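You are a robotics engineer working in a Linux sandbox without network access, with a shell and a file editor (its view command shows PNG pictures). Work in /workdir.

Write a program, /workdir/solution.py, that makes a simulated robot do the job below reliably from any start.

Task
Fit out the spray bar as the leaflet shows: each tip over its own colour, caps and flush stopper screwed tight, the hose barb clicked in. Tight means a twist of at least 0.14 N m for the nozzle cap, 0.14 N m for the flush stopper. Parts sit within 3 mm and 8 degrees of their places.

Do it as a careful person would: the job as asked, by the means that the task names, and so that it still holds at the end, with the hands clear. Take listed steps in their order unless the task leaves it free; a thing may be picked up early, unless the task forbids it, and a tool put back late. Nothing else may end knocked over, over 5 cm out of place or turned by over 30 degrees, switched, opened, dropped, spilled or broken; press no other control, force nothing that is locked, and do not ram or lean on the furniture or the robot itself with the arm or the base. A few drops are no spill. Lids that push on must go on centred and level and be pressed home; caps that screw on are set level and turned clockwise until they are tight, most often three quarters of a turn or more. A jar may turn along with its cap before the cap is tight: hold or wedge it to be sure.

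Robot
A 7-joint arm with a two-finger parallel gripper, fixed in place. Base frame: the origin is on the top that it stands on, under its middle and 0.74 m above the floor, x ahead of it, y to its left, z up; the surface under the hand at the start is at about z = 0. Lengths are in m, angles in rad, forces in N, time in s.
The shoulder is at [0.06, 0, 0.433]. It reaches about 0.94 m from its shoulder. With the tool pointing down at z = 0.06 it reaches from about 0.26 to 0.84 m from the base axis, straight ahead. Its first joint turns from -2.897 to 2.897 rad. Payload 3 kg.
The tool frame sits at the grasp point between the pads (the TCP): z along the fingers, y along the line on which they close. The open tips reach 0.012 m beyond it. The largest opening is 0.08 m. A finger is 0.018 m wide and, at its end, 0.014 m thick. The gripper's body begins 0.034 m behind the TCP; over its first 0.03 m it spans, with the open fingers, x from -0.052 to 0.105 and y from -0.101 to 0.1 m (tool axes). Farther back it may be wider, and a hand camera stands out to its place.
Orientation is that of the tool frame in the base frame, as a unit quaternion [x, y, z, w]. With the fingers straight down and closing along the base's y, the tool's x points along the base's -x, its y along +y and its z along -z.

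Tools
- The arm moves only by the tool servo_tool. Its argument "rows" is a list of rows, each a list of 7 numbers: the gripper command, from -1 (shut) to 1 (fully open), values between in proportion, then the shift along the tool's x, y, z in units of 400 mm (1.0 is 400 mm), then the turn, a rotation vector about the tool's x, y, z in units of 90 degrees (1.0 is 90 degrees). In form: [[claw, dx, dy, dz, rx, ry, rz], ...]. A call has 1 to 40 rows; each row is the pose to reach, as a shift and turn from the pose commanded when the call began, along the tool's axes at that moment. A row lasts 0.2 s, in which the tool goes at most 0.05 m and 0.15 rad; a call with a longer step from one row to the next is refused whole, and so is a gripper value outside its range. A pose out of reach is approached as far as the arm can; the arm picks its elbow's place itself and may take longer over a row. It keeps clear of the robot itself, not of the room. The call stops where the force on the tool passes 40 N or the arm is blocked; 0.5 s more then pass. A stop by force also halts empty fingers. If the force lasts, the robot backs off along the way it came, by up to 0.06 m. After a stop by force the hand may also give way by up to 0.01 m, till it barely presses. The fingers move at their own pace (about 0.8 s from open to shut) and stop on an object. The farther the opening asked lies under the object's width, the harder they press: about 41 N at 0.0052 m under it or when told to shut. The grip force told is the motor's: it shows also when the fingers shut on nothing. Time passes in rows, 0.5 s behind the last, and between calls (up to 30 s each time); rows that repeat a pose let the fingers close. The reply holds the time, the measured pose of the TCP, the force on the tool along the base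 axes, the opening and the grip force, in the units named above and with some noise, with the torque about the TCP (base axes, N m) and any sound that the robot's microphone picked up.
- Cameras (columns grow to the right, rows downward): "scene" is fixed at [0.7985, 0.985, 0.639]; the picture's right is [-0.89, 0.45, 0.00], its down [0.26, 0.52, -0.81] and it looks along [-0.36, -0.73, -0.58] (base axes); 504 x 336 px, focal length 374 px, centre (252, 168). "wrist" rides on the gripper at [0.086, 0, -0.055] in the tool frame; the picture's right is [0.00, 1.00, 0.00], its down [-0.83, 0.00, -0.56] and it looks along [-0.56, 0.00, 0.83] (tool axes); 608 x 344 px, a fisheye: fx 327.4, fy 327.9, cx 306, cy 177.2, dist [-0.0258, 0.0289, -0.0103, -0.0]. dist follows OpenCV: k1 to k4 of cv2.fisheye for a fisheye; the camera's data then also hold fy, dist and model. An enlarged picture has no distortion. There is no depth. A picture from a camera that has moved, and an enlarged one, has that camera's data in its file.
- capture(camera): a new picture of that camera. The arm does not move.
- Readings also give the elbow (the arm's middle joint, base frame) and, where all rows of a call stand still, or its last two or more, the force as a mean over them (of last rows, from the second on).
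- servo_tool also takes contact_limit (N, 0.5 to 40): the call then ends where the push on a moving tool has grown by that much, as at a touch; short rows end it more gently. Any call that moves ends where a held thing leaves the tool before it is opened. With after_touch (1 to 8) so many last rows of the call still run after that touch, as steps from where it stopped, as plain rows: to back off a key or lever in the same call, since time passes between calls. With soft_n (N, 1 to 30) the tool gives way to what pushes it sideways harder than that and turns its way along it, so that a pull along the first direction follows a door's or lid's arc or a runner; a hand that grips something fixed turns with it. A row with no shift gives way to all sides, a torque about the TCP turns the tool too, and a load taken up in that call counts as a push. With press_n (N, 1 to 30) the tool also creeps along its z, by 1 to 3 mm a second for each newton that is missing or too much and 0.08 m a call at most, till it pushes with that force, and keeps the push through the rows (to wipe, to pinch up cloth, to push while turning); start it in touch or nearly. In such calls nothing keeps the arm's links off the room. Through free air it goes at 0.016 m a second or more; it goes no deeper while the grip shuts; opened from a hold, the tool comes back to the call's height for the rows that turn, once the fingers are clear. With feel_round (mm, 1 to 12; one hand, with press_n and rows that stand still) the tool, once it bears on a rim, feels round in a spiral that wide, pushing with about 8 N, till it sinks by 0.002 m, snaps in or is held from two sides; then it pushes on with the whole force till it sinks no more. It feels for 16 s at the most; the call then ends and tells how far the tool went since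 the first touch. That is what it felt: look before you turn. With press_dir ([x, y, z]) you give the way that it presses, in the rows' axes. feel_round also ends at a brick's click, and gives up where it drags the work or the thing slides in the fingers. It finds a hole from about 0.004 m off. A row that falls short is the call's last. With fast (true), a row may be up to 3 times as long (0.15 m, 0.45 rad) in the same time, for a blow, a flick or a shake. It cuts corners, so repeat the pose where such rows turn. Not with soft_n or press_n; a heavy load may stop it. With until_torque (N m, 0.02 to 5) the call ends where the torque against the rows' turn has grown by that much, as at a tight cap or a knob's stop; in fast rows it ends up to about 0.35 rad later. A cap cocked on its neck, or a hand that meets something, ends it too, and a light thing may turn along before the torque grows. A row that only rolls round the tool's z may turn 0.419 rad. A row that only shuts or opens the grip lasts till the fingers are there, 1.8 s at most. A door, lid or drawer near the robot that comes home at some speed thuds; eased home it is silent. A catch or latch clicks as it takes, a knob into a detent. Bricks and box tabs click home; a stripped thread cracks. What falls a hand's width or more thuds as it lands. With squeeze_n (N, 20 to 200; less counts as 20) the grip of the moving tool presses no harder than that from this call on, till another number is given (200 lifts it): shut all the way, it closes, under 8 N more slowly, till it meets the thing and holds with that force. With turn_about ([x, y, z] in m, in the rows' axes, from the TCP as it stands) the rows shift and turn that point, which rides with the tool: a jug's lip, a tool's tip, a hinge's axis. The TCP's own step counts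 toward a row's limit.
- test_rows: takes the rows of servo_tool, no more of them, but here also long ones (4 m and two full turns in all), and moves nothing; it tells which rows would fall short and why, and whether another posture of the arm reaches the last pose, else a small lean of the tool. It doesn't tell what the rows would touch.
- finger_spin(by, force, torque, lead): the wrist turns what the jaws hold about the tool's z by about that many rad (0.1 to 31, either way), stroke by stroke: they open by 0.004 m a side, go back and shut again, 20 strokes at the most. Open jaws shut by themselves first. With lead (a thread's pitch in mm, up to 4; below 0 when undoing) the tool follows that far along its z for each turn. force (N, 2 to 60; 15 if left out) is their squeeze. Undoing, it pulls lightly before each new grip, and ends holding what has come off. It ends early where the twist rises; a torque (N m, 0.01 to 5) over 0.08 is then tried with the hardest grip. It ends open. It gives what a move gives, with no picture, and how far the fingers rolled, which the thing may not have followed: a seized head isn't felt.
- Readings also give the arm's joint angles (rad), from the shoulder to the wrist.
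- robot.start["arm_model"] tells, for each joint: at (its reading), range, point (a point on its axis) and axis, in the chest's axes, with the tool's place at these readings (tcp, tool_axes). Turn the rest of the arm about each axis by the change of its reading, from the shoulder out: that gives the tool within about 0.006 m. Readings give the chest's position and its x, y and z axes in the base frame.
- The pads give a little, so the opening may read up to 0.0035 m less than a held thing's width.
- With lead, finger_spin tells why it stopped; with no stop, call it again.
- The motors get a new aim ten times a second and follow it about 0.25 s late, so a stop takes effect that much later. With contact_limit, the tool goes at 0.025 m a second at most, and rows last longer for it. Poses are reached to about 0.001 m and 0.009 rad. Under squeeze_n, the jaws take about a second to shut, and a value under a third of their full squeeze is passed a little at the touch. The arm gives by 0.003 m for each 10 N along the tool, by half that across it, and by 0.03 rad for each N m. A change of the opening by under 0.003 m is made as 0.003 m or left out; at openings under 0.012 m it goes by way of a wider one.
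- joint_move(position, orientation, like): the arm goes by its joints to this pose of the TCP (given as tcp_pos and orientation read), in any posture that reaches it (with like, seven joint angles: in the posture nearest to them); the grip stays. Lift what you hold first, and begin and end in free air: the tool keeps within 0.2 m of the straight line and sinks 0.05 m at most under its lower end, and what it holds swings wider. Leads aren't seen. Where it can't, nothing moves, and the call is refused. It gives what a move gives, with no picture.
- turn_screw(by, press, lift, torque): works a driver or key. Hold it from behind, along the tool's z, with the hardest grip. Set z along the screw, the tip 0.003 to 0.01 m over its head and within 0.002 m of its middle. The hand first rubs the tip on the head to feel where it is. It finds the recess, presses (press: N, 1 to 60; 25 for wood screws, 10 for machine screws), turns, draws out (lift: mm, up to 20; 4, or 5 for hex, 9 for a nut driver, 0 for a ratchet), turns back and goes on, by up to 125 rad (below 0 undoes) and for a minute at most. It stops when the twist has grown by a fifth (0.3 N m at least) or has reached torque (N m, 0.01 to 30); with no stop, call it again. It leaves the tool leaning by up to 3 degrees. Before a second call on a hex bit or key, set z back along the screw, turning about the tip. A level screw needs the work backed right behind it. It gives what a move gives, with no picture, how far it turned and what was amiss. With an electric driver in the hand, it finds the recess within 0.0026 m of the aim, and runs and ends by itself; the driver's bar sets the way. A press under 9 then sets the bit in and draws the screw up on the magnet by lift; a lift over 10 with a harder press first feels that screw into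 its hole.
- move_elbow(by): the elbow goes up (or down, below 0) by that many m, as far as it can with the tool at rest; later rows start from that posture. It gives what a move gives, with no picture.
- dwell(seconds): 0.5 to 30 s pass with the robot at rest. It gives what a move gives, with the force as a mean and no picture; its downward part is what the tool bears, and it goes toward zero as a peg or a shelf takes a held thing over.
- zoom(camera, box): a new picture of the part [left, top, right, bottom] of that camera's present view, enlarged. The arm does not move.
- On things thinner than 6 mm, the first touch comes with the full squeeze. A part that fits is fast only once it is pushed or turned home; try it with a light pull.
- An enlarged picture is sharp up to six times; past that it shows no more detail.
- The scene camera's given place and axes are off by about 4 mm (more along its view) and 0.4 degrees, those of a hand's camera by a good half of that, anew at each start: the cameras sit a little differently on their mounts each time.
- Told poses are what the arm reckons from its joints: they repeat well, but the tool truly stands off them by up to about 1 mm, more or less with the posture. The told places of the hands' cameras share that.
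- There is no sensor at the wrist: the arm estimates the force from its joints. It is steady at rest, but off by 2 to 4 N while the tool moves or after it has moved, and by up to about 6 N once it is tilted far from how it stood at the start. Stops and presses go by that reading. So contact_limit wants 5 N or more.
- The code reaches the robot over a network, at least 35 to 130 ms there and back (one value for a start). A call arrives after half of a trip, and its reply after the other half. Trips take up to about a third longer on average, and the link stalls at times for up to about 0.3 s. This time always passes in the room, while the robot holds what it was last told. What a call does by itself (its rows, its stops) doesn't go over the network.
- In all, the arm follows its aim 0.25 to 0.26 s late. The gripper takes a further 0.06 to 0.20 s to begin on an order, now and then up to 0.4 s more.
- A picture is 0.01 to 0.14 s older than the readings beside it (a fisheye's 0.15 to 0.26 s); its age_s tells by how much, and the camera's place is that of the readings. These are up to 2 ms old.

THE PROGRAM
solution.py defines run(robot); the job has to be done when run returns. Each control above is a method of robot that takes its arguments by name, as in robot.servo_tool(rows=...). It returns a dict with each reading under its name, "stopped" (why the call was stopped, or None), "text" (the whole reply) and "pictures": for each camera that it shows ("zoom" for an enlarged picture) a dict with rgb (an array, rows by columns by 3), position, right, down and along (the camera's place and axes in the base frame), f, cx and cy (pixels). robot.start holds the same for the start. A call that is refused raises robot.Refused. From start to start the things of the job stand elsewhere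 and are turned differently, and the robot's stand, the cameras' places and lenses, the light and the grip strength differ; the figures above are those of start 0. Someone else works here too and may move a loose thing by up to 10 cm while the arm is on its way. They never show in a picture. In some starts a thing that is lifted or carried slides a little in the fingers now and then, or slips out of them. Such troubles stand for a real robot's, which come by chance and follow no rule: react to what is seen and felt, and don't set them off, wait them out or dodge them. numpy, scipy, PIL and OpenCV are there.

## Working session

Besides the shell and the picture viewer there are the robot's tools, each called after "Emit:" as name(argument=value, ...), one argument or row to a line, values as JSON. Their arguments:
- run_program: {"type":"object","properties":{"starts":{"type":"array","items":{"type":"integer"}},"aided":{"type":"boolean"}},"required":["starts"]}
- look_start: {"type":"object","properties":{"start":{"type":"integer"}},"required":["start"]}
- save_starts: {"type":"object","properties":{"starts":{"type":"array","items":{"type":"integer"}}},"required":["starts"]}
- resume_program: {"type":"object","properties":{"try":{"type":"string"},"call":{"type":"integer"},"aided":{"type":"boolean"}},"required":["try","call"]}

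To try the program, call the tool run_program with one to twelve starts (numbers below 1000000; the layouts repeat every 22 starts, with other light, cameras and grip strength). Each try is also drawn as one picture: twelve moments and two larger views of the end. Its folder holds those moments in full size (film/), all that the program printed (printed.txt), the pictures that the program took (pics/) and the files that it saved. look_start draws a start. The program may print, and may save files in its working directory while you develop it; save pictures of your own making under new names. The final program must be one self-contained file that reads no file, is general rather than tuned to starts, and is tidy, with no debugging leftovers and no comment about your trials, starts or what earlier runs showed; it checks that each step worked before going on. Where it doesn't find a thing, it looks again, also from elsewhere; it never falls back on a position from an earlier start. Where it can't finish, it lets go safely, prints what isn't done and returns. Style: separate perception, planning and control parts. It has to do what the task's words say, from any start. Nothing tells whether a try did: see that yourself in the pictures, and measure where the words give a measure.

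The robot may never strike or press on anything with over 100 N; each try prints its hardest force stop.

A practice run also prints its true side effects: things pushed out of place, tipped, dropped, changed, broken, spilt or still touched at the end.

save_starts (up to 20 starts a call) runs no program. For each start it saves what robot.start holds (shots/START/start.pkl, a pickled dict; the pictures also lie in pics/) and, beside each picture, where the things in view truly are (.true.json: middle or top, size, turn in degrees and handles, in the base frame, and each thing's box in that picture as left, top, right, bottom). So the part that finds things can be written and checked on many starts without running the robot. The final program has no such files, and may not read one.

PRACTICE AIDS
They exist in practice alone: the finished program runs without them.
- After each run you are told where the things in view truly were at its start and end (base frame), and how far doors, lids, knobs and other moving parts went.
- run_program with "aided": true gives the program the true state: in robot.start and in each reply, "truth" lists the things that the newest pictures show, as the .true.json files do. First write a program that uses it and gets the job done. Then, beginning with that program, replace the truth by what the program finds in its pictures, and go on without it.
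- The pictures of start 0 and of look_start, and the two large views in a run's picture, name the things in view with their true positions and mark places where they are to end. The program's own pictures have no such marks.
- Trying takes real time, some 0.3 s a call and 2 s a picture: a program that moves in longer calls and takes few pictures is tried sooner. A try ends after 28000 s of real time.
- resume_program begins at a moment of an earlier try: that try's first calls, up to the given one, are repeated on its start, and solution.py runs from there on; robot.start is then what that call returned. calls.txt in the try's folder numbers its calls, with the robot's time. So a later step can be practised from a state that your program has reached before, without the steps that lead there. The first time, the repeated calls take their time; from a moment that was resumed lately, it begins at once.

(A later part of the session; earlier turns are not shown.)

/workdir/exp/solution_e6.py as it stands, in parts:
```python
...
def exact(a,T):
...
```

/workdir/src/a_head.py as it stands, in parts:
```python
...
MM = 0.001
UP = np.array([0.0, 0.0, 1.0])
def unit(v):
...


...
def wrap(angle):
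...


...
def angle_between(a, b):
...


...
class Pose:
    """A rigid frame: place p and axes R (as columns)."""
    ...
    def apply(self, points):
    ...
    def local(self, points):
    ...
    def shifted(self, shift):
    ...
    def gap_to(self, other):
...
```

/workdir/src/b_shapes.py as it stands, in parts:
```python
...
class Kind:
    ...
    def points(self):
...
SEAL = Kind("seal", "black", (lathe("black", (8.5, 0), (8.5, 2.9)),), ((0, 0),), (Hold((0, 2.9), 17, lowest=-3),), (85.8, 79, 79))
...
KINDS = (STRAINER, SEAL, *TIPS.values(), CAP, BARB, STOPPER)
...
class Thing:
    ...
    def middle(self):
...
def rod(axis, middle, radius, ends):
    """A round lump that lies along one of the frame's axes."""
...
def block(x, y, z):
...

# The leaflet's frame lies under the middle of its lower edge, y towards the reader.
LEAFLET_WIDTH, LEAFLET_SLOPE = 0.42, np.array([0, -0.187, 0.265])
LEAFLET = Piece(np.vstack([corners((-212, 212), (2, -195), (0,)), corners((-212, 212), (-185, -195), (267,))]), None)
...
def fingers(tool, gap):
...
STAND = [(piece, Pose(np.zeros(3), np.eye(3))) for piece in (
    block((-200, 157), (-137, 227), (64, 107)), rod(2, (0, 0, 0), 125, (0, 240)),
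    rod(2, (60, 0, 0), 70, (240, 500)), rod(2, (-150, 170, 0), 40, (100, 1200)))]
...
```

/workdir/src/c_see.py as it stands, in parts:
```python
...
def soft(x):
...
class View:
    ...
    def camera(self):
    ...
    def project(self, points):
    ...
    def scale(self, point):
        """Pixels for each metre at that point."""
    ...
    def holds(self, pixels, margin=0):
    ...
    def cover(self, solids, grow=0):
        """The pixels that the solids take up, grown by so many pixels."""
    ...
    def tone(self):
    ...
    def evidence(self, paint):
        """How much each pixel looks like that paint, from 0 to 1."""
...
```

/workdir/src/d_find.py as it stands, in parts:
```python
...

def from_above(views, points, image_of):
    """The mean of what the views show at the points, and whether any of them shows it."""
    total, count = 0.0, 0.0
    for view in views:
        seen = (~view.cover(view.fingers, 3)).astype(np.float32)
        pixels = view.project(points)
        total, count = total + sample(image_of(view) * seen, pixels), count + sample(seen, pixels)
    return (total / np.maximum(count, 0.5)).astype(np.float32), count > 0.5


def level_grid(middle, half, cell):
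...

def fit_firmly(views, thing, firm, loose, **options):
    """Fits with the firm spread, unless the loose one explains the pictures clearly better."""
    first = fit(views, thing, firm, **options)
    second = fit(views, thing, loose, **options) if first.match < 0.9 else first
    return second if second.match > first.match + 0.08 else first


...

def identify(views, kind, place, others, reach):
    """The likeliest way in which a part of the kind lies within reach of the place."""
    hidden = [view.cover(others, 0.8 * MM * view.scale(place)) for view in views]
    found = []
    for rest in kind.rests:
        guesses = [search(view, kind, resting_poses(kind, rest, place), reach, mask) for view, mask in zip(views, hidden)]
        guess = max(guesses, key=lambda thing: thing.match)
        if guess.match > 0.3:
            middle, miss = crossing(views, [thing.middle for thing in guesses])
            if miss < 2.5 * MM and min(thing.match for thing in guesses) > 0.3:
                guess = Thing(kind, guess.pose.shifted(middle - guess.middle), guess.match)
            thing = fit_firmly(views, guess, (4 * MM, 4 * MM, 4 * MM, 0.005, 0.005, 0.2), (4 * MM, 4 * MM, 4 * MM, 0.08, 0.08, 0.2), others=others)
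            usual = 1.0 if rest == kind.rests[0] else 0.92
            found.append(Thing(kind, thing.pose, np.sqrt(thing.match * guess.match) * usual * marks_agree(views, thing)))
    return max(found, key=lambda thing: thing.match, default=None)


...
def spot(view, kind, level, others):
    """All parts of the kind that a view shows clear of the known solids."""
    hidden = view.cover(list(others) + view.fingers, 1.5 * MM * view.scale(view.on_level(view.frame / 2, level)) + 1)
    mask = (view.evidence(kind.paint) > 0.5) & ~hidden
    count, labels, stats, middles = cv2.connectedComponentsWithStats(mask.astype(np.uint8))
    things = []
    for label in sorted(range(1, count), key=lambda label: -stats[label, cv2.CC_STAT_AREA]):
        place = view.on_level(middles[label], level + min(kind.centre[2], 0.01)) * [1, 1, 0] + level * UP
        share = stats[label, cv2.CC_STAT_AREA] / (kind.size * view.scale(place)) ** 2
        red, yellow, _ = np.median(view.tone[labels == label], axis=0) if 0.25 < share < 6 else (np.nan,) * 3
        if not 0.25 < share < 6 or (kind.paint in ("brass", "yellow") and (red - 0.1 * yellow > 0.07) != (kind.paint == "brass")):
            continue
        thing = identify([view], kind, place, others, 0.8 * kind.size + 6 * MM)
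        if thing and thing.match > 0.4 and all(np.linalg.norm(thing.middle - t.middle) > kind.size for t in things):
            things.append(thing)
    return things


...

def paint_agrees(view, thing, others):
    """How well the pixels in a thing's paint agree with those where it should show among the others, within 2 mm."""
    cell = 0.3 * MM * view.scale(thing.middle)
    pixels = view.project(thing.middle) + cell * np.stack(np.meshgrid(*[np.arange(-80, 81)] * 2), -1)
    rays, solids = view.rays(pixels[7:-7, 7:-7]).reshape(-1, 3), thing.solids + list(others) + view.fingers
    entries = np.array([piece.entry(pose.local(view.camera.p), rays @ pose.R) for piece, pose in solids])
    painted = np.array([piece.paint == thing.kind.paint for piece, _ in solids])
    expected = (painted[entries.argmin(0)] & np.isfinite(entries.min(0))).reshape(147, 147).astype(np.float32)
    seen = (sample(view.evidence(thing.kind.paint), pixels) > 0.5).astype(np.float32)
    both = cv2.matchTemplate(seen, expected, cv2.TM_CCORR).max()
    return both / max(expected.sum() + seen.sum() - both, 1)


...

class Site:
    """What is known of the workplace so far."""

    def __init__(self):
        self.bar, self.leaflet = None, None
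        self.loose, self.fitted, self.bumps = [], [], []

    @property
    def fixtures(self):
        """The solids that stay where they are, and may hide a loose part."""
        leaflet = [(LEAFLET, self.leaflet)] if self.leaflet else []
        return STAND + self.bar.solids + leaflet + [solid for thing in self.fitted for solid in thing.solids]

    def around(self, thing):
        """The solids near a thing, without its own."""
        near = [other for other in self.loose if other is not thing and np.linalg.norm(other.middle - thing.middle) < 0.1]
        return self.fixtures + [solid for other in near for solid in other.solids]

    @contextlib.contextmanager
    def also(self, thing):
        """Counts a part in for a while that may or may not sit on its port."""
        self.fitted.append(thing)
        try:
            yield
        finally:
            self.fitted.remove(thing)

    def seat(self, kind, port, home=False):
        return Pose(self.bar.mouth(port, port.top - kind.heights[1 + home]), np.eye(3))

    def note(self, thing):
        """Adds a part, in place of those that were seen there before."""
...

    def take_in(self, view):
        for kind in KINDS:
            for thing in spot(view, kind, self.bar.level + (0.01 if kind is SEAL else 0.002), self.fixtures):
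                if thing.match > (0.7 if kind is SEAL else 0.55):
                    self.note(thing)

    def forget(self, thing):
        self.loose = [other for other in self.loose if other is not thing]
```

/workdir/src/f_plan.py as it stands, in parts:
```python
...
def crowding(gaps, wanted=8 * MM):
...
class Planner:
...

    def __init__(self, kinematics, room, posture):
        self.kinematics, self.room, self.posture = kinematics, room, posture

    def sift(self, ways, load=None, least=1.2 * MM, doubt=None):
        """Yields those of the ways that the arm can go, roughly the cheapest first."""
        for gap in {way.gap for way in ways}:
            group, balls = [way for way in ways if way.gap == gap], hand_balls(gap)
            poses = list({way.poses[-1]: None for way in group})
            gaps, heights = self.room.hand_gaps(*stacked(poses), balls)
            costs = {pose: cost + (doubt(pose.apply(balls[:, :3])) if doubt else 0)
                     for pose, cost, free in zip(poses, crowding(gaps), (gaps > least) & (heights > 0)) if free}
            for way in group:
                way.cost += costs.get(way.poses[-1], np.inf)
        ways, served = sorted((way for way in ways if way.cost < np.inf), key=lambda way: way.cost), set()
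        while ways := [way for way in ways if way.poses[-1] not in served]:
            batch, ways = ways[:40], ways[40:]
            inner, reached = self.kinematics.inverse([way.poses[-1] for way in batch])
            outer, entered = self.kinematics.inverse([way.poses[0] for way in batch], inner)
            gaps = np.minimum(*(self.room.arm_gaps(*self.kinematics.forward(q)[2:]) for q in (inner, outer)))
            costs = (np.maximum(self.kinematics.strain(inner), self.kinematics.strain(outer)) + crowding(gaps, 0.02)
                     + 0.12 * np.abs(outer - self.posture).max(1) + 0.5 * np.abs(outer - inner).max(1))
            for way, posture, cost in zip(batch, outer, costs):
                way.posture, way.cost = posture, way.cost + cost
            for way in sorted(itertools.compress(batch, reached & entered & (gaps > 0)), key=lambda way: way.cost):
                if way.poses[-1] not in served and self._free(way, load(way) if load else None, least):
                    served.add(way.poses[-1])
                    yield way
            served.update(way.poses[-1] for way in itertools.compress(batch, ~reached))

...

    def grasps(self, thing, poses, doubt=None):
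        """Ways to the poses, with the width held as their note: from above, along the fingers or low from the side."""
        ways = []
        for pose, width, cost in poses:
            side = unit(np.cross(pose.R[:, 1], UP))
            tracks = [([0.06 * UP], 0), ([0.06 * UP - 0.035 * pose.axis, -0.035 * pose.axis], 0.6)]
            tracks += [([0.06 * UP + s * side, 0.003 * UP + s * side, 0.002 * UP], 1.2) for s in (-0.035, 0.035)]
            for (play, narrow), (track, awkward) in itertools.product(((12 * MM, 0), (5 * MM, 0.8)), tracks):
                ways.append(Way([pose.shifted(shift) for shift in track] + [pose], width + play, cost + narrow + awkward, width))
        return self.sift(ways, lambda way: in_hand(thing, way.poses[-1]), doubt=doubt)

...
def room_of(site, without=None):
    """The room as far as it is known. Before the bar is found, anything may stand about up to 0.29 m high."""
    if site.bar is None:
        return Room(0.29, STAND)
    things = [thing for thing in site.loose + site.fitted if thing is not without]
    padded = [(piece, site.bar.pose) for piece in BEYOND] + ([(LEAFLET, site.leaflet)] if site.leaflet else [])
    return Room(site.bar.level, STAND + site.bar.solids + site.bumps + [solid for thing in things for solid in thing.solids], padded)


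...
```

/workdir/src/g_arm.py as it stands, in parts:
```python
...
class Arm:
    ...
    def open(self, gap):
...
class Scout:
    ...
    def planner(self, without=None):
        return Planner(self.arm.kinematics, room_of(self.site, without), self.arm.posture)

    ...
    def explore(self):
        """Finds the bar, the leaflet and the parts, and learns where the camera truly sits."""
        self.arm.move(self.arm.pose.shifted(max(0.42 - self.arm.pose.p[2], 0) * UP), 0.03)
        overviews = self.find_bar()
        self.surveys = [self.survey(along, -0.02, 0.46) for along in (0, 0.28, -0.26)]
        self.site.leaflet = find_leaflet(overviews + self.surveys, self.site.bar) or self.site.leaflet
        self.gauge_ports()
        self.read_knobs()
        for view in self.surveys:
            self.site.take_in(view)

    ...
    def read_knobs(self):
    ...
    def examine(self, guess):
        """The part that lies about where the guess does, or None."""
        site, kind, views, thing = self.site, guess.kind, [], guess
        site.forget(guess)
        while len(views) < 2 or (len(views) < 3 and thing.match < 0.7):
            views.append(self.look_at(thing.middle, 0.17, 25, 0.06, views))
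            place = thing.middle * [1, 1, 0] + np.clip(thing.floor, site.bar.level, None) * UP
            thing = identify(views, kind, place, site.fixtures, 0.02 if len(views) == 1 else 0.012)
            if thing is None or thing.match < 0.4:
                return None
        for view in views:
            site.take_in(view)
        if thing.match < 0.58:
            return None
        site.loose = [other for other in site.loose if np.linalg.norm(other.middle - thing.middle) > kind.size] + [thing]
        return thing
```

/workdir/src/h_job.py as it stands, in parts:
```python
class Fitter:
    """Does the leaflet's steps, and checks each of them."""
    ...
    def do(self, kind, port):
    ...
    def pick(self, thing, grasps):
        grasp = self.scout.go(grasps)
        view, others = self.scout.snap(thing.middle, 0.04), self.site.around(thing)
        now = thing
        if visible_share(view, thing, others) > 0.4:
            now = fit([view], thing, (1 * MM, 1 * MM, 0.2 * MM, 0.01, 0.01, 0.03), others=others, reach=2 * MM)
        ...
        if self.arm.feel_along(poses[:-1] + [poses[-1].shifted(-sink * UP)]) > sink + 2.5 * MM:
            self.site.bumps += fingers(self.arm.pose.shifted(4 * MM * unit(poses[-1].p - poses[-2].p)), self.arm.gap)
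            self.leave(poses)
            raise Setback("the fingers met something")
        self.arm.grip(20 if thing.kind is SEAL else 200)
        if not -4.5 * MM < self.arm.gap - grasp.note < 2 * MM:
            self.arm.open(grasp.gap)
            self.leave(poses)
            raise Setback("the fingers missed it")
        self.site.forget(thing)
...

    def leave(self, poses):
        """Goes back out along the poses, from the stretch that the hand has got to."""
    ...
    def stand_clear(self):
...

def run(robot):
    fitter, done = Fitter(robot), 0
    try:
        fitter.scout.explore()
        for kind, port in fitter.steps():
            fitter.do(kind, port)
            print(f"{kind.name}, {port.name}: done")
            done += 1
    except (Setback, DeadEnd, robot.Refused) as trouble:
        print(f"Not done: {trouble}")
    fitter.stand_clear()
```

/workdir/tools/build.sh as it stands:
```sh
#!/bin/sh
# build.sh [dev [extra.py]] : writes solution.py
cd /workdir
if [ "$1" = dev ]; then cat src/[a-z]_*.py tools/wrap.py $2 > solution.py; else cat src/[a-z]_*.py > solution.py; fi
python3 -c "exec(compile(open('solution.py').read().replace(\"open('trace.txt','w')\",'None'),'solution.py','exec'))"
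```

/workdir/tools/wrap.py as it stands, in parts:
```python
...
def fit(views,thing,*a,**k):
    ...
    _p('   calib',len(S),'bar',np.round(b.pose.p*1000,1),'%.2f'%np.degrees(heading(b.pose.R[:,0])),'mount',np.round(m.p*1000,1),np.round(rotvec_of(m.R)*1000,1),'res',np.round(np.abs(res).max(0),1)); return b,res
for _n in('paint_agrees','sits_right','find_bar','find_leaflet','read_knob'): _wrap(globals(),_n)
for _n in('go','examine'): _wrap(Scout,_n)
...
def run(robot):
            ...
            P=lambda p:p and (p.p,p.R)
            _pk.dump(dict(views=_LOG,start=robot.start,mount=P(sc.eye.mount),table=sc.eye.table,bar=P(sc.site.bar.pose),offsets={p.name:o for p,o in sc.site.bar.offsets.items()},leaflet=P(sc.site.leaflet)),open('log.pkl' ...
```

View /tmp/m.png

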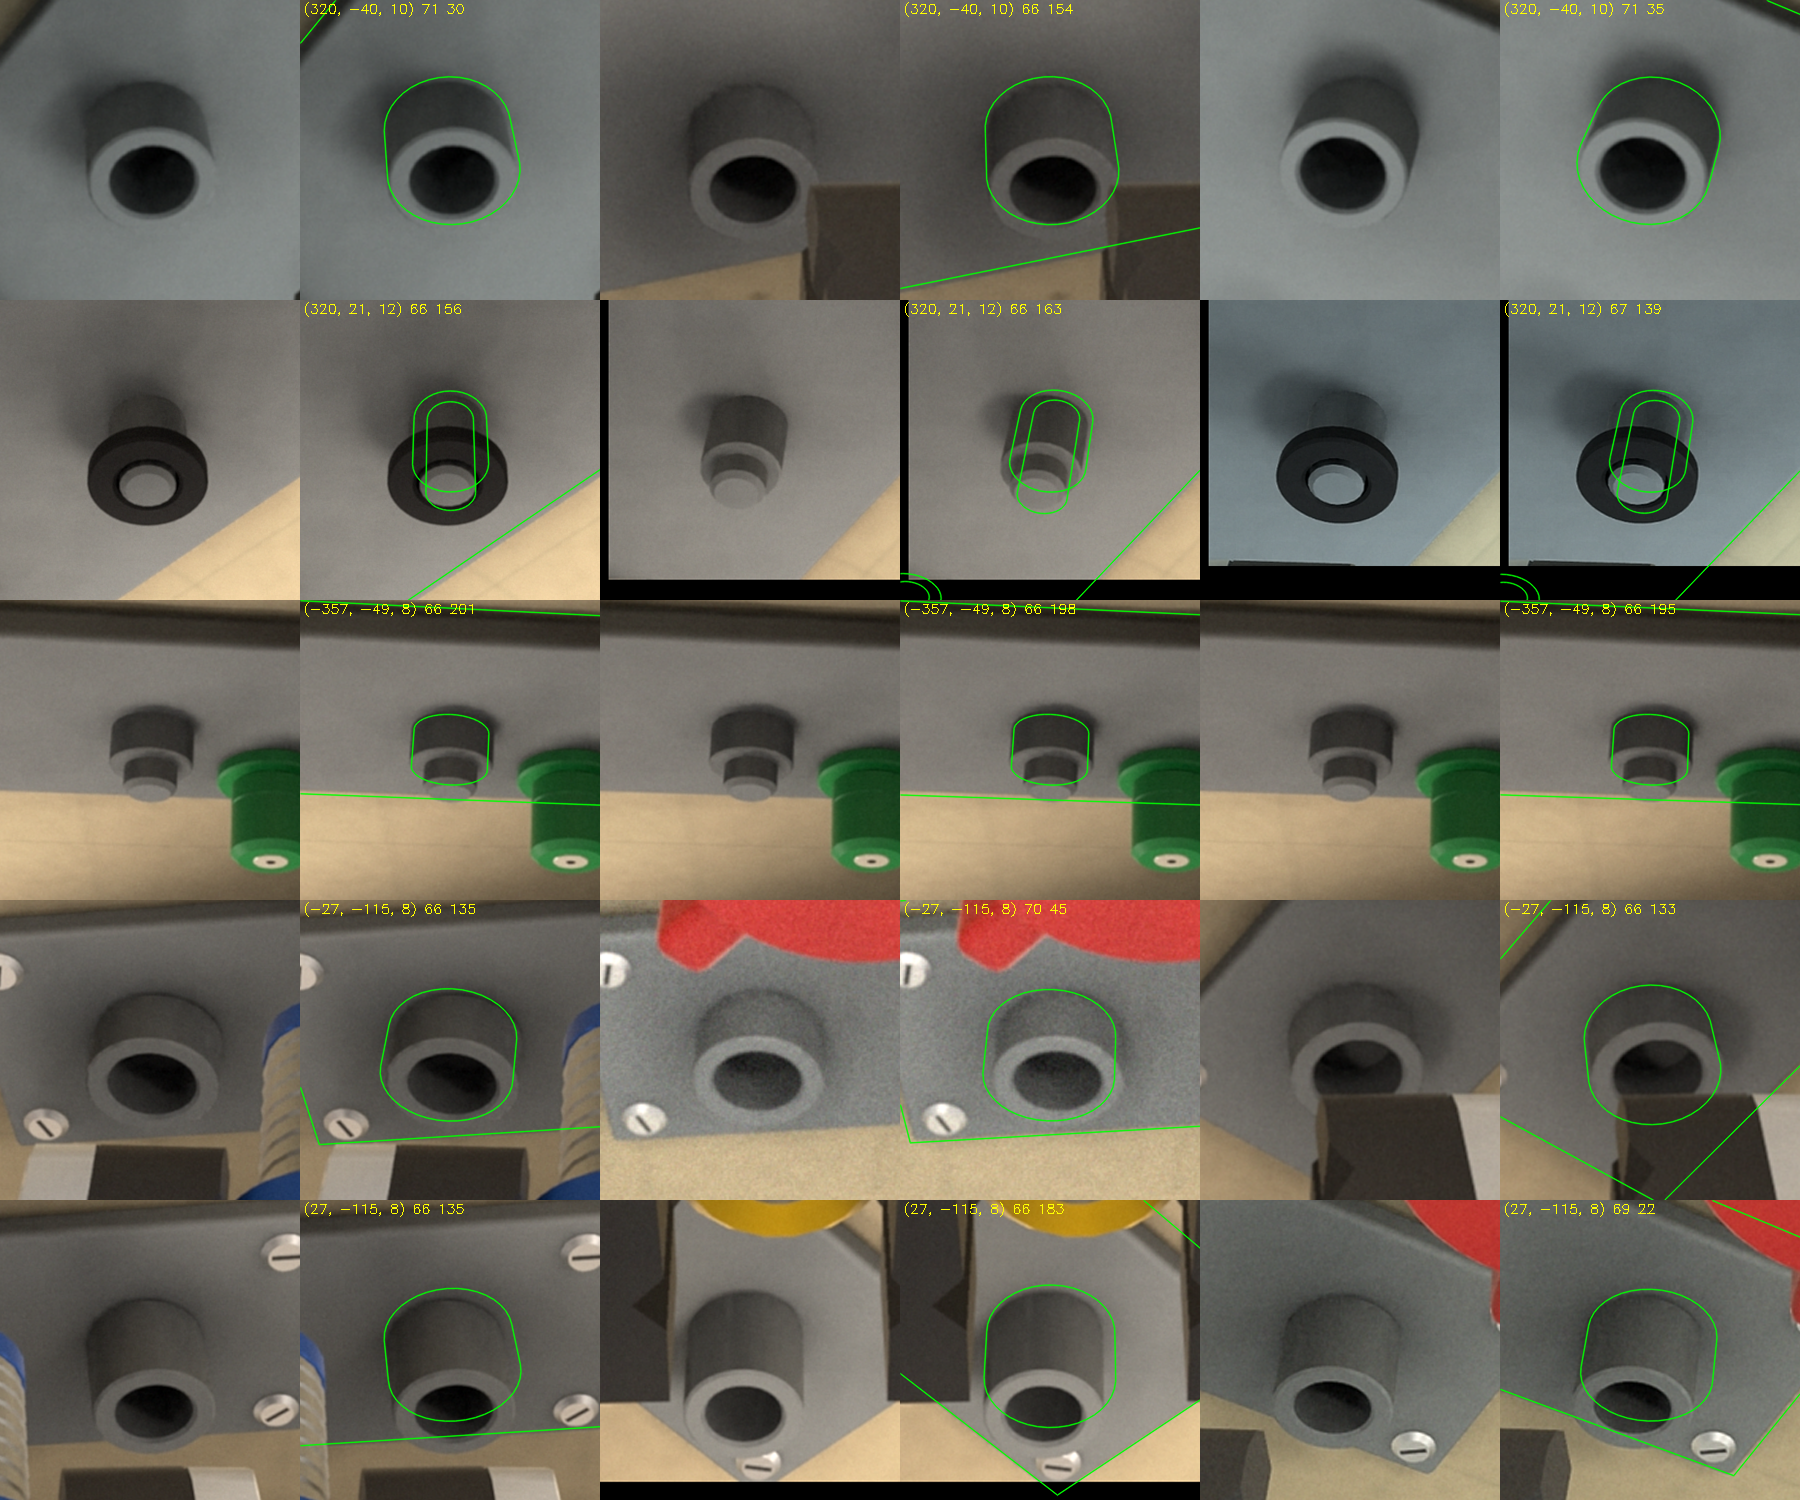

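```bash
cd /workdir; export PYTHONPATH=$PYTHONPATH:.; cat > /tmp/e.py <<'E'
from tools.ed import sub
sub('b_shapes.py','''# The leaflet's frame''','''PLATE = 5 * MM


def rack(length, width, studs):
    """A plate with pegs and sockets (x, y, radius and height of each), about its middle and in the bar's axes."""
    return (block((-length / 2, length / 2), (-width / 2, width / 2), (0, PLATE / MM)),
            *(rod(2, (x, y, 0), radius, (PLATE / MM, top)) for x, y, radius, top in studs))


RACKS = (rack(140, 110, [(x, *stud) for x in (-50, 0, 50) for stud in ((31, 5.5, 15), (31, 3.6, 20), (-30, 9.1, 16))]),
         rack(175, 49, [(x, 0, *stud) for x in (-67.5, -22.5, 22.5, 67.5) for stud in ((5.8, 11), (3.6, 16))]),
         rack(102, 46, [(-26, 0, 9.2, 13), (26, 0, 8.4, 19)]))

# The leaflet's frame''')
sub('d_find.py','''def from_above(views, points, image_of):
    """The mean of what the views show at the points, and whether any of them shows it."""
    total, count = 0.0, 0.0
    for view in views:
        seen = (~view.cover(view.fingers, 3)).astype(np.float32)''','''def from_above(views, points, image_of, hiding=()):
    """The mean of what the views show at the points, and whether any of them shows it."""
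    total, count = 0.0, 0.0
    for view in views:
        seen = (~view.cover(view.fingers + list(hiding), 3)).astype(np.float32)''',
'''def fit_firmly(''','''def find_rack(views, bar, rack):
    """The pose in which the rack's plate covers the edges of a patch that isn't table, or None."""
    size, pose = rack[0].points.max(0)[:2], Pose(bar.pose.p + PLATE * UP, bar.pose.R)
    for reach, cell, border in ((0.5, 3 * MM, 9 * MM), (0.11, 0.5 * MM, 2 * MM)):
        grid = pose.apply(level_grid(np.zeros(3), reach, cell))
        vote, _ = from_above(views, grid, lambda view: 1 - 2 * view.evidence("table"), STAND + bar.solids)
        beyond = (np.abs(level_grid(np.zeros(3), size.max() + border, cell)[..., :2]) - size).max(-1)
        weights = np.where(np.abs(beyond) < border, -np.clip(2 * beyond / cell, -1, 1), 0)
        _, score, _, (u, v) = cv2.minMaxLoc(cv2.filter2D(vote, -1, weights / np.abs(weights).sum(), borderType=cv2.BORDER_CONSTANT))
        if score < 0.3:
            return None
        pose = Pose(grid[v, u], pose.R)
    return pose.shifted(-PLATE * UP)


def fit_firmly(''')
E
python3 /tmp/e.py
cat > /tmp/o.py <<'E'
exec(open('tools/dev.py').read())
_m=cv2.minMaxLoc; S=[]
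def mm(x):
    r=_m(x); S.append(round(r[1],2)); return r
cv2.minMaxLoc=mm
def show(r,V,bar):
    S.clear(); t=time.time(); P=[find_rack(V,bar,k) for k in RACKS]
    print(r[-7:],*[p and np.round(bar.pose.local(p.p)[:2]*1000,1) for p in P],S,'%.1f'%(time.time()-t))
for r in sorted(glob.glob('runs/01[34]_*')):
    L,eye,bar=setup(r); show(r,[view_of(l,eye) for l in L if l['tag']=='survey'],bar)
for r in ('016_start66','016_start67','016_start68','018_start69','018_start70','022_start71'):
    G,eye,site,V=load(r); show(r,[V(n) for n in(2,3,4)],site.bar)
E
python3 /tmp/o.py
```

```text
start44 [321.  -10.5] [-333.  -49.] [  -0.5 -114.5] [0.84, 0.43, 0.96, 0.85, 0.98, 0.61] 0.2
start45 [323.5  -8. ] [-334.5  -52. ] [  -0.5 -112.5] [0.81, 0.58, 0.95, 0.72, 0.88, 0.45] 0.2
start46 [318.5 -10. ] [-334.5  -50. ] [   3.  -114.5] [0.88, 0.55, 0.95, 0.86, 0.95, 0.62] 0.2
start47 [321.  -9.] [-334.5  -49. ] [  -3.  -115.5] [0.84, 0.52, 0.95, 0.83, 0.88, 0.61] 0.2
start48 [323.   -8.5] [-334.   -50.5] [  -1. -114.] [0.82, 0.57, 0.96, 0.83, 0.94, 0.57] 0.2
start49 [320.   -7.5] [-332.5  -49.5] [   0. -113.] [0.82, 0.61, 0.94, 0.85, 0.93, 0.66] 0.2
start50 [317.   -9.5] [-332.5  -50. ] [   1.  -113.5] [0.86, 0.47, 0.95, 0.82, 0.95, 0.71] 0.2
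start51 [321.5  -9. ] [-333.5  -50.5] [  -1.  -114.5] [0.89, 0.61, 0.95, 0.82, 0.98, 0.64] 0.2
start52 [322.5  -9.5] [-333.  -50.] [   0.5 -113.5] [0.88, 0.64, 0.95, 0.78, 0.96, 0.6] 0.2
start53 [320.5 -10.5] [-333.5  -48.5] [  -0.5 -114. ] [0.81, 0.64, 0.9, 0.77, 0.97, 0.58] 0.3
start54 [322.   -9.5] [-334.   -49.5] [  -1.  -114.5] [0.9, 0.64, 0.94, 0.82, 0.93, 0.55] 0.2
start55 [320.5  -9. ] [-332.5  -51.5] [   1.5 -114.5] [0.92, 0.64, 0.7, 0.5, 0.99, 0.69] 0.2
start56 [322.5  -9. ] [-334.5  -50.5] [  -1.  -113.5] [0.9, 0.56, 0.95, 0.72, 0.94, 0.53] 0.2
start57 [321. -11.] [-335.5  -49. ] [  -1.  -114.5] [0.84, 0.6, 0.94, 0.78, 0.94, 0.54] 0.2
start58 [321.  -9.] [-333.   -49.5] [   1. -114.] [0.89, 0.62, 0.76, 0.67, 0.93, 0.65] 0.2
start59 [322.5 -11.5] [-334.   -48.5] [  -1.  -115.5] [0.89, 0.63, 0.95, 0.76, 0.91, 0.54] 0.2
start60 [323.   -7.5] [-334.   -52.5] [  -0.5 -111.5] [0.75, 0.61, 0.91, 0.76, 0.77, 0.45] 0.2
start61 [322.  -10.5] [-336.5  -49. ] [   2. -115.] [0.85, 0.57, 0.89, 0.71, 0.93, 0.59] 0.2
start62 [318.  -10.5] [-334.5  -50. ] [  -1.  -114.5] [0.85, 0.61, 0.94, 0.87, 0.95, 0.6] 0.2
start63 [321.5  -8. ] [-332.5  -50. ] [  -0.  -114.5] [0.88, 0.59, 0.96, 0.69, 0.93, 0.45] 0.2
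start64 [321.  -9.] [-333.5  -48.5] [  -1.5 -114. ] [0.86, 0.61, 0.96, 0.82, 0.96, 0.58] 0.2
start65 [321.   -9.5] [-335.  -50.] [   1.5 -115.5] [0.89, 0.65, 0.93, 0.73, 0.87, 0.51] 0.2
start66 [324.   -9.5] [-336.   -51.5] [   0.5 -116. ] [0.86, 0.5, 0.97, 0.82, 0.9, 0.56] 0.2
start67 [320.5 -11. ] [-335.5  -50. ] [  -2.  -115.5] [0.87, 0.55, 0.96, 0.83, 0.91, 0.66] 0.2
start68 [322.5  -9. ] [-335.   -50.5] [   2.5 -115. ] [0.9, 0.58, 0.96, 0.73, 0.94, 0.53] 0.2
start69 [318.5  -9.5] [-335.5  -50.5] [   2.  -114.5] [0.87, 0.59, 0.97, 0.82, 0.99, 0.69] 0.2
start70 [321.5 -10. ] [-334.   -49.5] [   1. -115.] [0.83, 0.56, 0.94, 0.84, 0.97, 0.69] 0.2
start71 [321. -10.] [-335.  -49.] [  -2.5 -114. ] [0.84, 0.54, 0.95, 0.83, 0.96, 0.58] 0.2
```

```bash
cd /workdir; export PYTHONPATH=$PYTHONPATH:.; cat > /tmp/e.py <<'E'
from tools.ed import sub
sub('d_find.py','''lambda view: 1 - 2 * view.evidence("table"), STAND''','''lambda view: 1 - 2 * soft((view.tone[..., 1] + 0.13) / 0.13), STAND''','''covers the edges of a patch that isn't table''','''covers a grey patch on the table best''','if score < 0.3:','if score < 0.2:')
E
python3 /tmp/e.py; python3 /tmp/o.py
```

```text
start44 [319.5 -11. ] [-333.  -49.] [  -0.5 -114. ] [0.74, 0.3, 0.8, 0.48, 0.78, 0.35] 0.2
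start45 [322.5  -8. ] [-334.   -51.5] [  -0.5 -113.5] [0.73, 0.33, 0.8, 0.42, 0.75, 0.26] 0.2
start46 [320. -10.] [-334.5  -50. ] [   2.  -114.5] [0.76, 0.35, 0.81, 0.46, 0.79, 0.34] 0.2
start47 [320.  -9.] [-334.5  -49. ] [  -2.5 -115.5] [0.72, 0.28, 0.8, 0.45, 0.73, 0.31] 0.2
start48 [322.5  -8.5] [-333.5  -50.5] [  -1.  -114.5] [0.72, 0.33, 0.81, 0.46, 0.78, 0.33] 0.2
start49 [318.5  -8. ] [-332.5  -49.5] [   0. -113.] [0.72, 0.35, 0.79, 0.48, 0.77, 0.36] 0.2
start50 [318.   -8.5] [-332.5  -50. ] [   1.  -113.5] [0.74, 0.29, 0.82, 0.5, 0.79, 0.4] 0.2
start51 [321.  -9.] [-333.5  -50.5] [  -0.5 -114.5] [0.76, 0.34, 0.77, 0.45, 0.81, 0.36] 0.2
start52 [321.5  -9.5] [-332.5  -49.5] [  -0.5 -113.5] [0.74, 0.32, 0.79, 0.43, 0.77, 0.32] 0.2
start53 [319.5 -10.5] [-333.   -48.5] [  -0. -114.] [0.71, 0.35, 0.81, 0.47, 0.8, 0.33] 0.2
start54 [321.   -9.5] [-334.   -49.5] [  -0.5 -114. ] [0.75, 0.36, 0.8, 0.49, 0.74, 0.32] 0.2
start55 [319.5  -9.5] [-332.5  -51.5] [   1.  -114.5] [0.79, 0.37, 0.57, 0.31, 0.81, 0.39] 0.2
start56 [322.   -9.5] [-334.   -50.5] [   0. -114.] [0.76, 0.34, 0.8, 0.43, 0.8, 0.34] 0.2
start57 [320. -11.] [-335.  -49.] [   1.  -114.5] [0.74, 0.34, 0.79, 0.44, 0.79, 0.31] 0.2
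start58 [320.   -9.5] [-333.   -49.5] [   0. -114.] [0.77, 0.35, 0.64, 0.39, 0.79, 0.38] 0.2
start59 [321.5 -11.5] [-334.   -48.5] [  -0.5 -115. ] [0.74, 0.35, 0.81, 0.46, 0.76, 0.36] 0.2
start60 [322.5  -7.5] [-334.   -52.5] [  -0.5 -111.5] [0.71, 0.35, 0.77, 0.45, 0.69, 0.26] 0.2
start61 [321.  -10.5] [-335.5  -49.5] [   0.5 -115. ] [0.72, 0.33, 0.75, 0.41, 0.77, 0.31] 0.2
start62 [319.  -10.5] [-334.5  -50. ] [  -2.  -114.5] [0.73, 0.35, 0.78, 0.47, 0.78, 0.32] 0.2
start63 [320.5  -8. ] [-332.5  -50. ] [   0.5 -114.5] [0.75, 0.34, 0.76, 0.42, 0.77, 0.3] 0.2
start64 [320.   -9.5] [-333.   -48.5] [  -1. -114.] [0.74, 0.34, 0.82, 0.48, 0.78, 0.34] 0.2
start65 [319.5  -9.5] [-335.  -50.] [   0.5 -115.5] [0.77, 0.36, 0.8, 0.45, 0.75, 0.29] 0.2
start66 [321. -10.] [-336.   -51.5] [   0.5 -116. ] [0.76, 0.34, 0.8, 0.47, 0.76, 0.32] 0.2
start67 [318.5 -11. ] [-335.5  -50. ] [  -0.5 -115.5] [0.78, 0.36, 0.81, 0.49, 0.78, 0.38] 0.2
start68 [321.5  -9.5] [-334.5  -50.5] [   1. -115.] [0.77, 0.34, 0.8, 0.45, 0.78, 0.31] 0.2
start69 [319.   -9.5] [-335.   -50.5] [   1.  -114.5] [0.77, 0.36, 0.81, 0.49, 0.8, 0.39] 0.2
start70 [320.  -10.5] [-334.   -49.5] [  -0.5 -115. ] [0.73, 0.33, 0.78, 0.46, 0.79, 0.38] 0.2
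start71 [320. -10.] [-335.  -49.] [  -1.5 -114.5] [0.72, 0.31, 0.79, 0.45, 0.79, 0.35] 0.2
```

```bash
cd /workdir; export PYTHONPATH=$PYTHONPATH:.; cat > /tmp/e.py <<'E'
from tools.ed import sub
sub('b_shapes.py',('PLATE = 5 * MM',"# The leaflet's frame"),'''PLATE = 5 * MM


@dataclass(frozen=True)
class Rack:
    """A plate with pegs and sockets, screwed to the table square to the bar (mm, in the bar's axes)."""
    place: tuple
    size: tuple
    studs: tuple             # x, y, radius and height of each, from the plate's middle

    @cached_property
    def pieces(self):
        return (block(*((-side / 2, side / 2) for side in self.size), (0, PLATE / MM)),
                *(rod(2, (x, y, 0), radius, (PLATE / MM, top)) for x, y, radius, top in self.studs))


RACKS = (Rack((320, -10), (140, 110), tuple((x, *stud) for x in (-50, 0, 50) for stud in ((31, 5.5, 15), (31, 3.6, 20), (-30, 9.1, 16)))),
         Rack((-334.5, -49.5), (175, 49), tuple((x, 0, *stud) for x in (-67.5, -22.5, 22.5, 67.5) for stud in ((5.8, 11), (3.6, 16)))),
         Rack((0, -115), (102, 46), ((-26, 0, 9.2, 13), (26, 0, 8.4, 19))))

''')
sub('d_find.py','''    """The pose in which the rack's plate covers a grey patch on the table best, or None."""
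    size, pose = rack[0].points.max(0)[:2], Pose''','''    """The pose in which the rack's plate covers a grey patch on the table best, or None.

    If the pictures bear out its drawn place beside the bar, that is the more exact.
    """
    size, pose = np.array(rack.size) * MM / 2, Pose''',
'''    return pose.shifted(-PLATE * UP)
''','''    seen, drawn = pose.shifted(-PLATE * UP), Pose(bar.pose.apply(np.append(rack.place, 0) * MM), pose.R)
    return drawn if seen.gap_to(drawn)[0] < 4 * MM else seen
''',
('class Site:','    def around('),'''class Site:
    """What is known of the workplace so far."""

    def __init__(self):
        self.bar, self.leaflet, self.racks = None, None, {}
        self.loose, self.fitted = [], []
        self.misses = []         # the tool's poses in grasps that failed

    @property
    def furniture(self):
        return STAND + self.bar.solids + [(piece, pose) for rack, pose in self.racks.items() for piece in rack.pieces]

    @property
    def fixtures(self):
        """The solids that stay where they are, and may hide a loose part."""
        leaflet = [(LEAFLET, self.leaflet)] if self.leaflet else []
        return self.furniture + leaflet + [solid for thing in self.fitted for solid in thing.solids]

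    def floors(self, place, reach):
        """The heights of the table and of any plate within reach of the place."""
        near = any(np.all(np.abs(pose.local(place)[:2]) < np.array(rack.size) * MM / 2 + reach) for rack, pose in self.racks.items())
        return self.bar.level + np.array([0, PLATE] if near else [0])

''',
('    def take_in(','    def forget('),'''    def take_in(self, view):
        """Notes the parts that a view shows, and forgets those that it shows to be gone."""
        self.loose = [thing for thing in self.loose if not is_gone(view, thing, self.around(thing))]
        for kind in KINDS:
            for thing in spot(view, kind, self.bar.level + (0.01 if kind is SEAL else 0.002), self.fixtures):
                if thing.match > (0.7 if kind is SEAL else 0.55):
                    self.note(thing)

''',
'''def paint_agrees(''','''def is_gone(view, thing, others):
    """Whether the view has a clear sight of a thing's place, and shows none of its paint there."""
    if view.camera.local(thing.middle)[2] < 0.05 or not view.holds(view.project(thing.pose.apply(thing.kind.points))).all():
        return False
    painted = view.cover([(piece, pose) for piece, pose in thing.solids if piece.paint])
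    shown = painted & ~view.cover(list(others) + view.fingers, 2)
    return shown.sum() > 0.5 * painted.sum() and view.evidence(thing.kind.paint)[shown].mean() < 0.1


def paint_agrees(''',
'''    hidden = [view.cover(others, 0.8 * MM * view.scale(place)) for view in views]
''','''    hidden = [view.cover(looming(others, place), 0.8 * MM * view.scale(place)) for view in views]
''',
'''    hidden = view.cover(list(others) + view.fingers, 1.5 * MM''','''    hidden = view.cover(looming(others, level * UP) + view.fingers, 1.5 * MM''',
'''def identify(''','''def looming(solids, place):
    """Those of the solids that stand too high for a part at the place to lie on them."""
    return [(piece, pose) for piece, pose in solids if pose.apply(piece.points)[:, 2].max() > place[2] + 0.022]


def identify(''')
sub('f_plan.py','STAND + site.bar.solids + site.bumps + [','site.furniture + [',
'least=1.2 * MM, doubt=None):','least=1.2 * MM):',
'''            costs = {pose: cost + (doubt(pose.apply(balls[:, :3])) if doubt else 0)
                     for pose, cost, free in zip(poses, crowding(gaps), (gaps > least) & (heights > 0)) if free}
''','''            costs = dict(itertools.compress(zip(poses, crowding(gaps)), (gaps > least) & (heights > 0)))
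''',
'def grasps(self, thing, poses, doubt=None):','def grasps(self, thing, poses):',
'''            side = unit(np.cross(pose.R[:, 1], UP))
''','''            cost += sum(4 * (pose.R[:, 1] @ miss.R[:, 1]) ** 8 * max(0, 1 - angle_between(pose.axis, miss.axis) / 0.6)
                        for miss in self.misses if np.linalg.norm(pose.p - miss.p) < 0.015)
            side = unit(np.cross(pose.R[:, 1], UP))
''',
'way.poses[-1]), doubt=doubt)','way.poses[-1]))',
'''    def __init__(self, kinematics, room, posture):
        self.kinematics, self.room, self.posture = kinematics, room, posture
''','''    def __init__(self, kinematics, room, posture, misses):
        self.kinematics, self.room, self.posture, self.misses = kinematics, room, posture, misses
''')
sub('g_arm.py','room_of(self.site, without), self.arm.posture)','room_of(self.site, without), self.arm.posture, self.site.misses)',
'''        self.read_knobs()
''','''        self.read_knobs()
        self.site.racks = {rack: pose for rack in RACKS if (pose := find_rack(self.surveys, self.site.bar, rack))}
''',
'''        if thing.match < 0.58:
            return None
''','''        if thing.match < 0.58:
            return None
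        drop = min(thing.floor - site.floors(thing.middle, kind.size), key=abs)
        if abs(drop) < 2.4 * MM:
            settled = Thing(kind, thing.pose.shifted(-drop * UP))
            thing = Thing(kind, fit(views, settled, (MM, MM, 0.03 * MM, 0.003, 0.003, 0.05), others=site.fixtures, reach=1.5 * MM).pose, thing.match)
''')
sub('h_job.py','''            self.site.bumps += fingers(self.arm.pose.shifted(4 * MM * unit(poses[-1].p - poses[-2].p)), self.arm.gap)
            self.leave(poses)
''','''            self.site.misses.append(poses[-1])
            self.leave(poses)
''','''            self.arm.open(grasp.gap)
            self.leave(poses)
''','''            self.site.misses.append(poses[-1])
            self.arm.open(grasp.gap)
            self.leave(poses)
''')
sub('/workdir/tools/wrap.py',"leaflet=P(sc.site.leaflet))","leaflet=P(sc.site.leaflet),racks=[P(sc.site.racks.get(k)) for k in RACKS])","'find_leaflet','read_knob'","'find_leaflet','find_rack'")
sub('/workdir/tools/dev.py',"    def V(n):","    site.racks={k:Pose(site.bar.pose.apply(np.append(k.place,0)*MM),site.bar.pose.R) for k in RACKS}\n    def V(n):")
E
python3 /tmp/e.py
cat > /tmp/o.py <<'E'
exec(open('tools/dev.py').read())
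for r in sorted(glob.glob('runs/01[34]_*')):
    L,eye,bar=setup(r); V=[view_of(l,eye) for l in L if l['tag']=='survey']
    site=Site(); site.bar=bar; site.leaflet=LEAF[r]; site.racks={rack: pose for rack in RACKS if (pose := find_rack(V, bar, rack))}
    t=time.time()
    for v in V: site.take_in(v)
    T=[x for x in L[-1]['truth'] if x['name'] in KN]
    miss=[x['name'] for x in T if not any(th.kind is KN[x['name']] and np.linalg.norm(th.middle[:2]-x['centre'][:2])<0.012 for th in site.loose)]
    extra=[(th.kind.name,np.round(bar.pose.local(th.middle)[:2],2),round(th.match,2)) for th in site.loose if not any(th.kind is KN[x['name']] and np.linalg.norm(th.middle[:2]-x['centre'][:2])<0.012 for x in T)]
    print(r[-7:],len(site.racks),len(T),'miss',miss,'extra',extra,'%.1f'%(time.time()-t))
E
python3 /tmp/o.py
```

```text
start44 3 15 miss [] extra [('hose barb', array([0.14, 0.03]), np.float64(0.69)), ('hose barb', array([-0.13,  0.03]), np.float64(0.74))] 6.9
start45 3 15 miss ['nozzle strainer', 'flush stopper'] extra [('strainer', array([0.37, 0.24]), np.float64(0.72)), ('hose barb', array([0.14, 0.03]), np.float64(0.63)), ('hose barb', array([-0.14,  0.02]), np.float64(0.75)), ('flush stopper', array([-0.09,  0.15]), np.float64(0.66))] 6.1
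start46 3 15 miss ['nozzle strainer'] extra [('hose barb', array([-0.12, -0.03]), np.float64(0.56)), ('strainer', array([0.08, 0.17]), np.float64(0.71)), ('hose barb', array([0.14, 0.02]), np.float64(0.67)), ('hose barb', array([-0.13,  0.02]), np.float64(0.72))] 7.0
start47 3 15 miss ['nozzle strainer'] extra [('seal', array([0.09, 0.01]), np.float64(0.72)), ('hose barb', array([0.14, 0.03]), np.float64(0.65)), ('strainer', array([0.06, 0.08]), np.float64(0.66)), ('hose barb', array([-0.13,  0.02]), np.float64(0.74))] 6.4
start48 3 15 miss [] extra [('hose barb', array([0.14, 0.03]), np.float64(0.64)), ('hose barb', array([-0.13,  0.02]), np.float64(0.75))] 6.2
start49 3 15 miss ['nozzle strainer'] extra [('strainer', array([0.3 , 0.19]), np.float64(0.66)), ('hose barb', array([0.14, 0.03]), np.float64(0.65)), ('seal', array([ 0.02, -0.12]), np.float64(0.75)), ('hose barb', array([-0.13,  0.03]), np.float64(0.73))] 7.3
start50 3 15 miss [] extra [('hose barb', array([0.14, 0.02]), np.float64(0.67)), ('hose barb', array([-0.13,  0.03]), np.float64(0.71))] 6.6
start51 3 15 miss [] extra [('hose barb', array([-0.12, -0.03]), np.float64(0.66)), ('hose barb', array([0.14, 0.03]), np.float64(0.68)), ('hose barb', array([-0.13,  0.02]), np.float64(0.72))] 6.3
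start52 3 15 miss [] extra [('seal', array([0.31, 0.2 ]), np.float64(0.76)), ('hose barb', array([0.14, 0.03]), np.float64(0.65)), ('hose barb', array([-0.13,  0.02]), np.float64(0.73))] 6.6
start53 3 15 miss [] extra [('seal', array([-0.12,  0.16]), np.float64(0.73)), ('seal', array([0.32, 0.19]), np.float64(0.73)), ('hose barb', array([0.14, 0.02]), np.float64(0.66)), ('seal', array([-0.13,  0.15]), np.float64(0.77)), ('hose barb', array([-0.14,  0.02]), np.float64(0.7))] 6.9
start54 3 15 miss [] extra [('hose barb', array([0.14, 0.03]), np.float64(0.67)), ('hose barb', array([-0.13,  0.03]), np.float64(0.73)), ('hose barb', array([-0.13, -0.03]), np.float64(0.57))] 6.1
start55 3 15 miss [] extra [('hose barb', array([-0.12,  0.02]), np.float64(0.74)), ('hose barb', array([0.14, 0.03]), np.float64(0.65)), ('seal', array([-0.03, -0.12]), np.float64(0.76))] 6.1
start56 3 15 miss [] extra [('hose barb', array([0.14, 0.03]), np.float64(0.67)), ('hose barb', array([-0.13, -0.03]), np.float64(0.56)), ('hose barb', array([-0.13,  0.02]), np.float64(0.74))] 6.0
start57 3 15 miss [] extra [('hose barb', array([0.14, 0.03]), np.float64(0.68)), ('hose barb', array([ 0.14, -0.03]), np.float64(0.56)), ('hose barb', array([-0.14,  0.02]), np.float64(0.72))] 6.1
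start58 3 15 miss [] extra [('hose barb', array([0.14, 0.03]), np.float64(0.66)), ('hose barb', array([-0.13,  0.02]), np.float64(0.71))] 6.4
start59 3 15 miss [] extra [('hose barb', array([0.14, 0.01]), np.float64(0.56)), ('hose barb', array([-0.13,  0.03]), np.float64(0.7)), ('hose barb', array([-0.13, -0.03]), np.float64(0.57))] 6.0
start60 3 15 miss [] extra [('hose barb', array([-0.13, -0.02]), np.float64(0.57)), ('hose barb', array([0.14, 0.03]), np.float64(0.61)), ('hose barb', array([-0.33, -0.29]), np.float64(0.64)), ('hose barb', array([-0.13,  0.02]), np.float64(0.72))] 5.9
start61 3 15 miss [] extra [('strainer', array([ 0.31, -0.27]), np.float64(0.81)), ('hose barb', array([0.14, 0.03]), np.float64(0.67)), ('hose barb', array([-0.14,  0.02]), np.float64(0.72))] 6.5
start62 3 15 miss ['nozzle strainer'] extra [('strainer', array([0.12, 0.2 ]), np.float64(0.7)), ('hose barb', array([0.14, 0.02]), np.float64(0.66)), ('seal', array([-0.29,  0.2 ]), np.float64(0.76)), ('hose barb', array([-0.14,  0.02]), np.float64(0.67))] 6.6
start63 3 15 miss [] extra [('hose barb', array([-0.12,  0.03]), np.float64(0.68)), ('hose barb', array([-0.12, -0.03]), np.float64(0.62)), ('hose barb', array([0.14, 0.03]), np.float64(0.57))] 6.1
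start64 3 15 miss [] extra [('hose barb', array([0.14, 0.03]), np.float64(0.64)), ('hose barb', array([-0.13,  0.03]), np.float64(0.74)), ('hose barb', array([-0.22,  0.33]), np.float64(0.66))] 6.1
start65 3 15 miss [] extra [('hose barb', array([0.14, 0.02]), np.float64(0.7)), ('seal', array([ 0.02, -0.12]), np.float64(0.72)), ('hose barb', array([-0.14,  0.03]), np.float64(0.71))] 6.7
```

```bash
cd /workdir; export PYTHONPATH=$PYTHONPATH:.; cat > /tmp/e.py <<'E'
from tools.ed import sub
sub('d_find.py',('def looming(','def identify('),'''def looming(solids):
    """The solids without the racks, which are so low that parts lie on them and show in front of them."""
    return [(piece, pose) for piece, pose in solids if not any(piece in rack.pieces for rack in RACKS)]


''','looming(others, place)','looming(others)','looming(others, level * UP)','looming(others)','view.cover(list(others) + view.fingers, 2)','view.cover(looming(others) + view.fingers, 2)')
sub('h_job.py',('def run(robot):',None),'''def run(robot):
    fitter, undone = Fitter(robot), ["all steps"]
    try:
        fitter.scout.explore()
        steps = list(fitter.steps())
        undone = [f"{kind.name} ({port.name})" for kind, port in steps]
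        for kind, port in steps:
            fitter.do(kind, port)
            del undone[0]
    except (Setback, DeadEnd, robot.Refused) as trouble:
        print(f"Giving up: {trouble}")
    fitter.stand_clear()
    print(f"Not done: {', '.join(undone)}" if undone else "The spray bar is fitted out.")
''')
E
python3 /tmp/e.py; python3 /tmp/o.py | cut -c1-230; tools/build.sh dev
```

```text
start44 3 15 miss [] extra [] 5.3
start45 3 15 miss ['nozzle strainer', 'flush stopper'] extra [('strainer', array([0.37, 0.24]), np.float64(0.72)), ('flush stopper', array([-0.09,  0.15]), np.float64(0.66))] 4.9
start46 3 15 miss ['nozzle strainer'] extra [('strainer', array([0.08, 0.17]), np.float64(0.71))] 5.7
start47 3 15 miss ['nozzle strainer'] extra [('seal', array([0.09, 0.01]), np.float64(0.72)), ('strainer', array([0.06, 0.08]), np.float64(0.66))] 5.4
start48 3 15 miss [] extra [] 4.8
start49 3 15 miss ['nozzle strainer'] extra [('strainer', array([0.3 , 0.19]), np.float64(0.66)), ('seal', array([ 0.02, -0.12]), np.float64(0.75))] 5.6
start50 3 15 miss [] extra [] 5.5
start51 3 15 miss [] extra [] 5.2
start52 3 15 miss [] extra [('seal', array([0.31, 0.2 ]), np.float64(0.76))] 5.4
start53 3 15 miss [] extra [('seal', array([-0.12,  0.16]), np.float64(0.73)), ('seal', array([0.32, 0.19]), np.float64(0.73)), ('seal', array([-0.13,  0.15]), np.float64(0.77))] 5.7
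start54 3 15 miss [] extra [] 4.9
start55 3 15 miss [] extra [('seal', array([-0.03, -0.12]), np.float64(0.76))] 5.4
start56 3 15 miss [] extra [] 5.2
start57 3 15 miss [] extra [] 5.3
start58 3 15 miss [] extra [] 5.5
start59 3 15 miss [] extra [] 4.9
start60 3 15 miss [] extra [('hose barb', array([-0.33, -0.29]), np.float64(0.64))] 5.1
start61 3 15 miss [] extra [('strainer', array([ 0.31, -0.27]), np.float64(0.81))] 5.7
start62 3 15 miss ['nozzle strainer'] extra [('strainer', array([0.12, 0.2 ]), np.float64(0.7)), ('seal', array([-0.29,  0.2 ]), np.float64(0.76))] 5.2
start63 3 15 miss [] extra [] 4.9
start64 3 15 miss [] extra [('hose barb', array([-0.22,  0.33]), np.float64(0.66))] 5.2
start65 3 15 miss [] extra [('seal', array([ 0.02, -0.12]), np.float64(0.72))] 5.9
```

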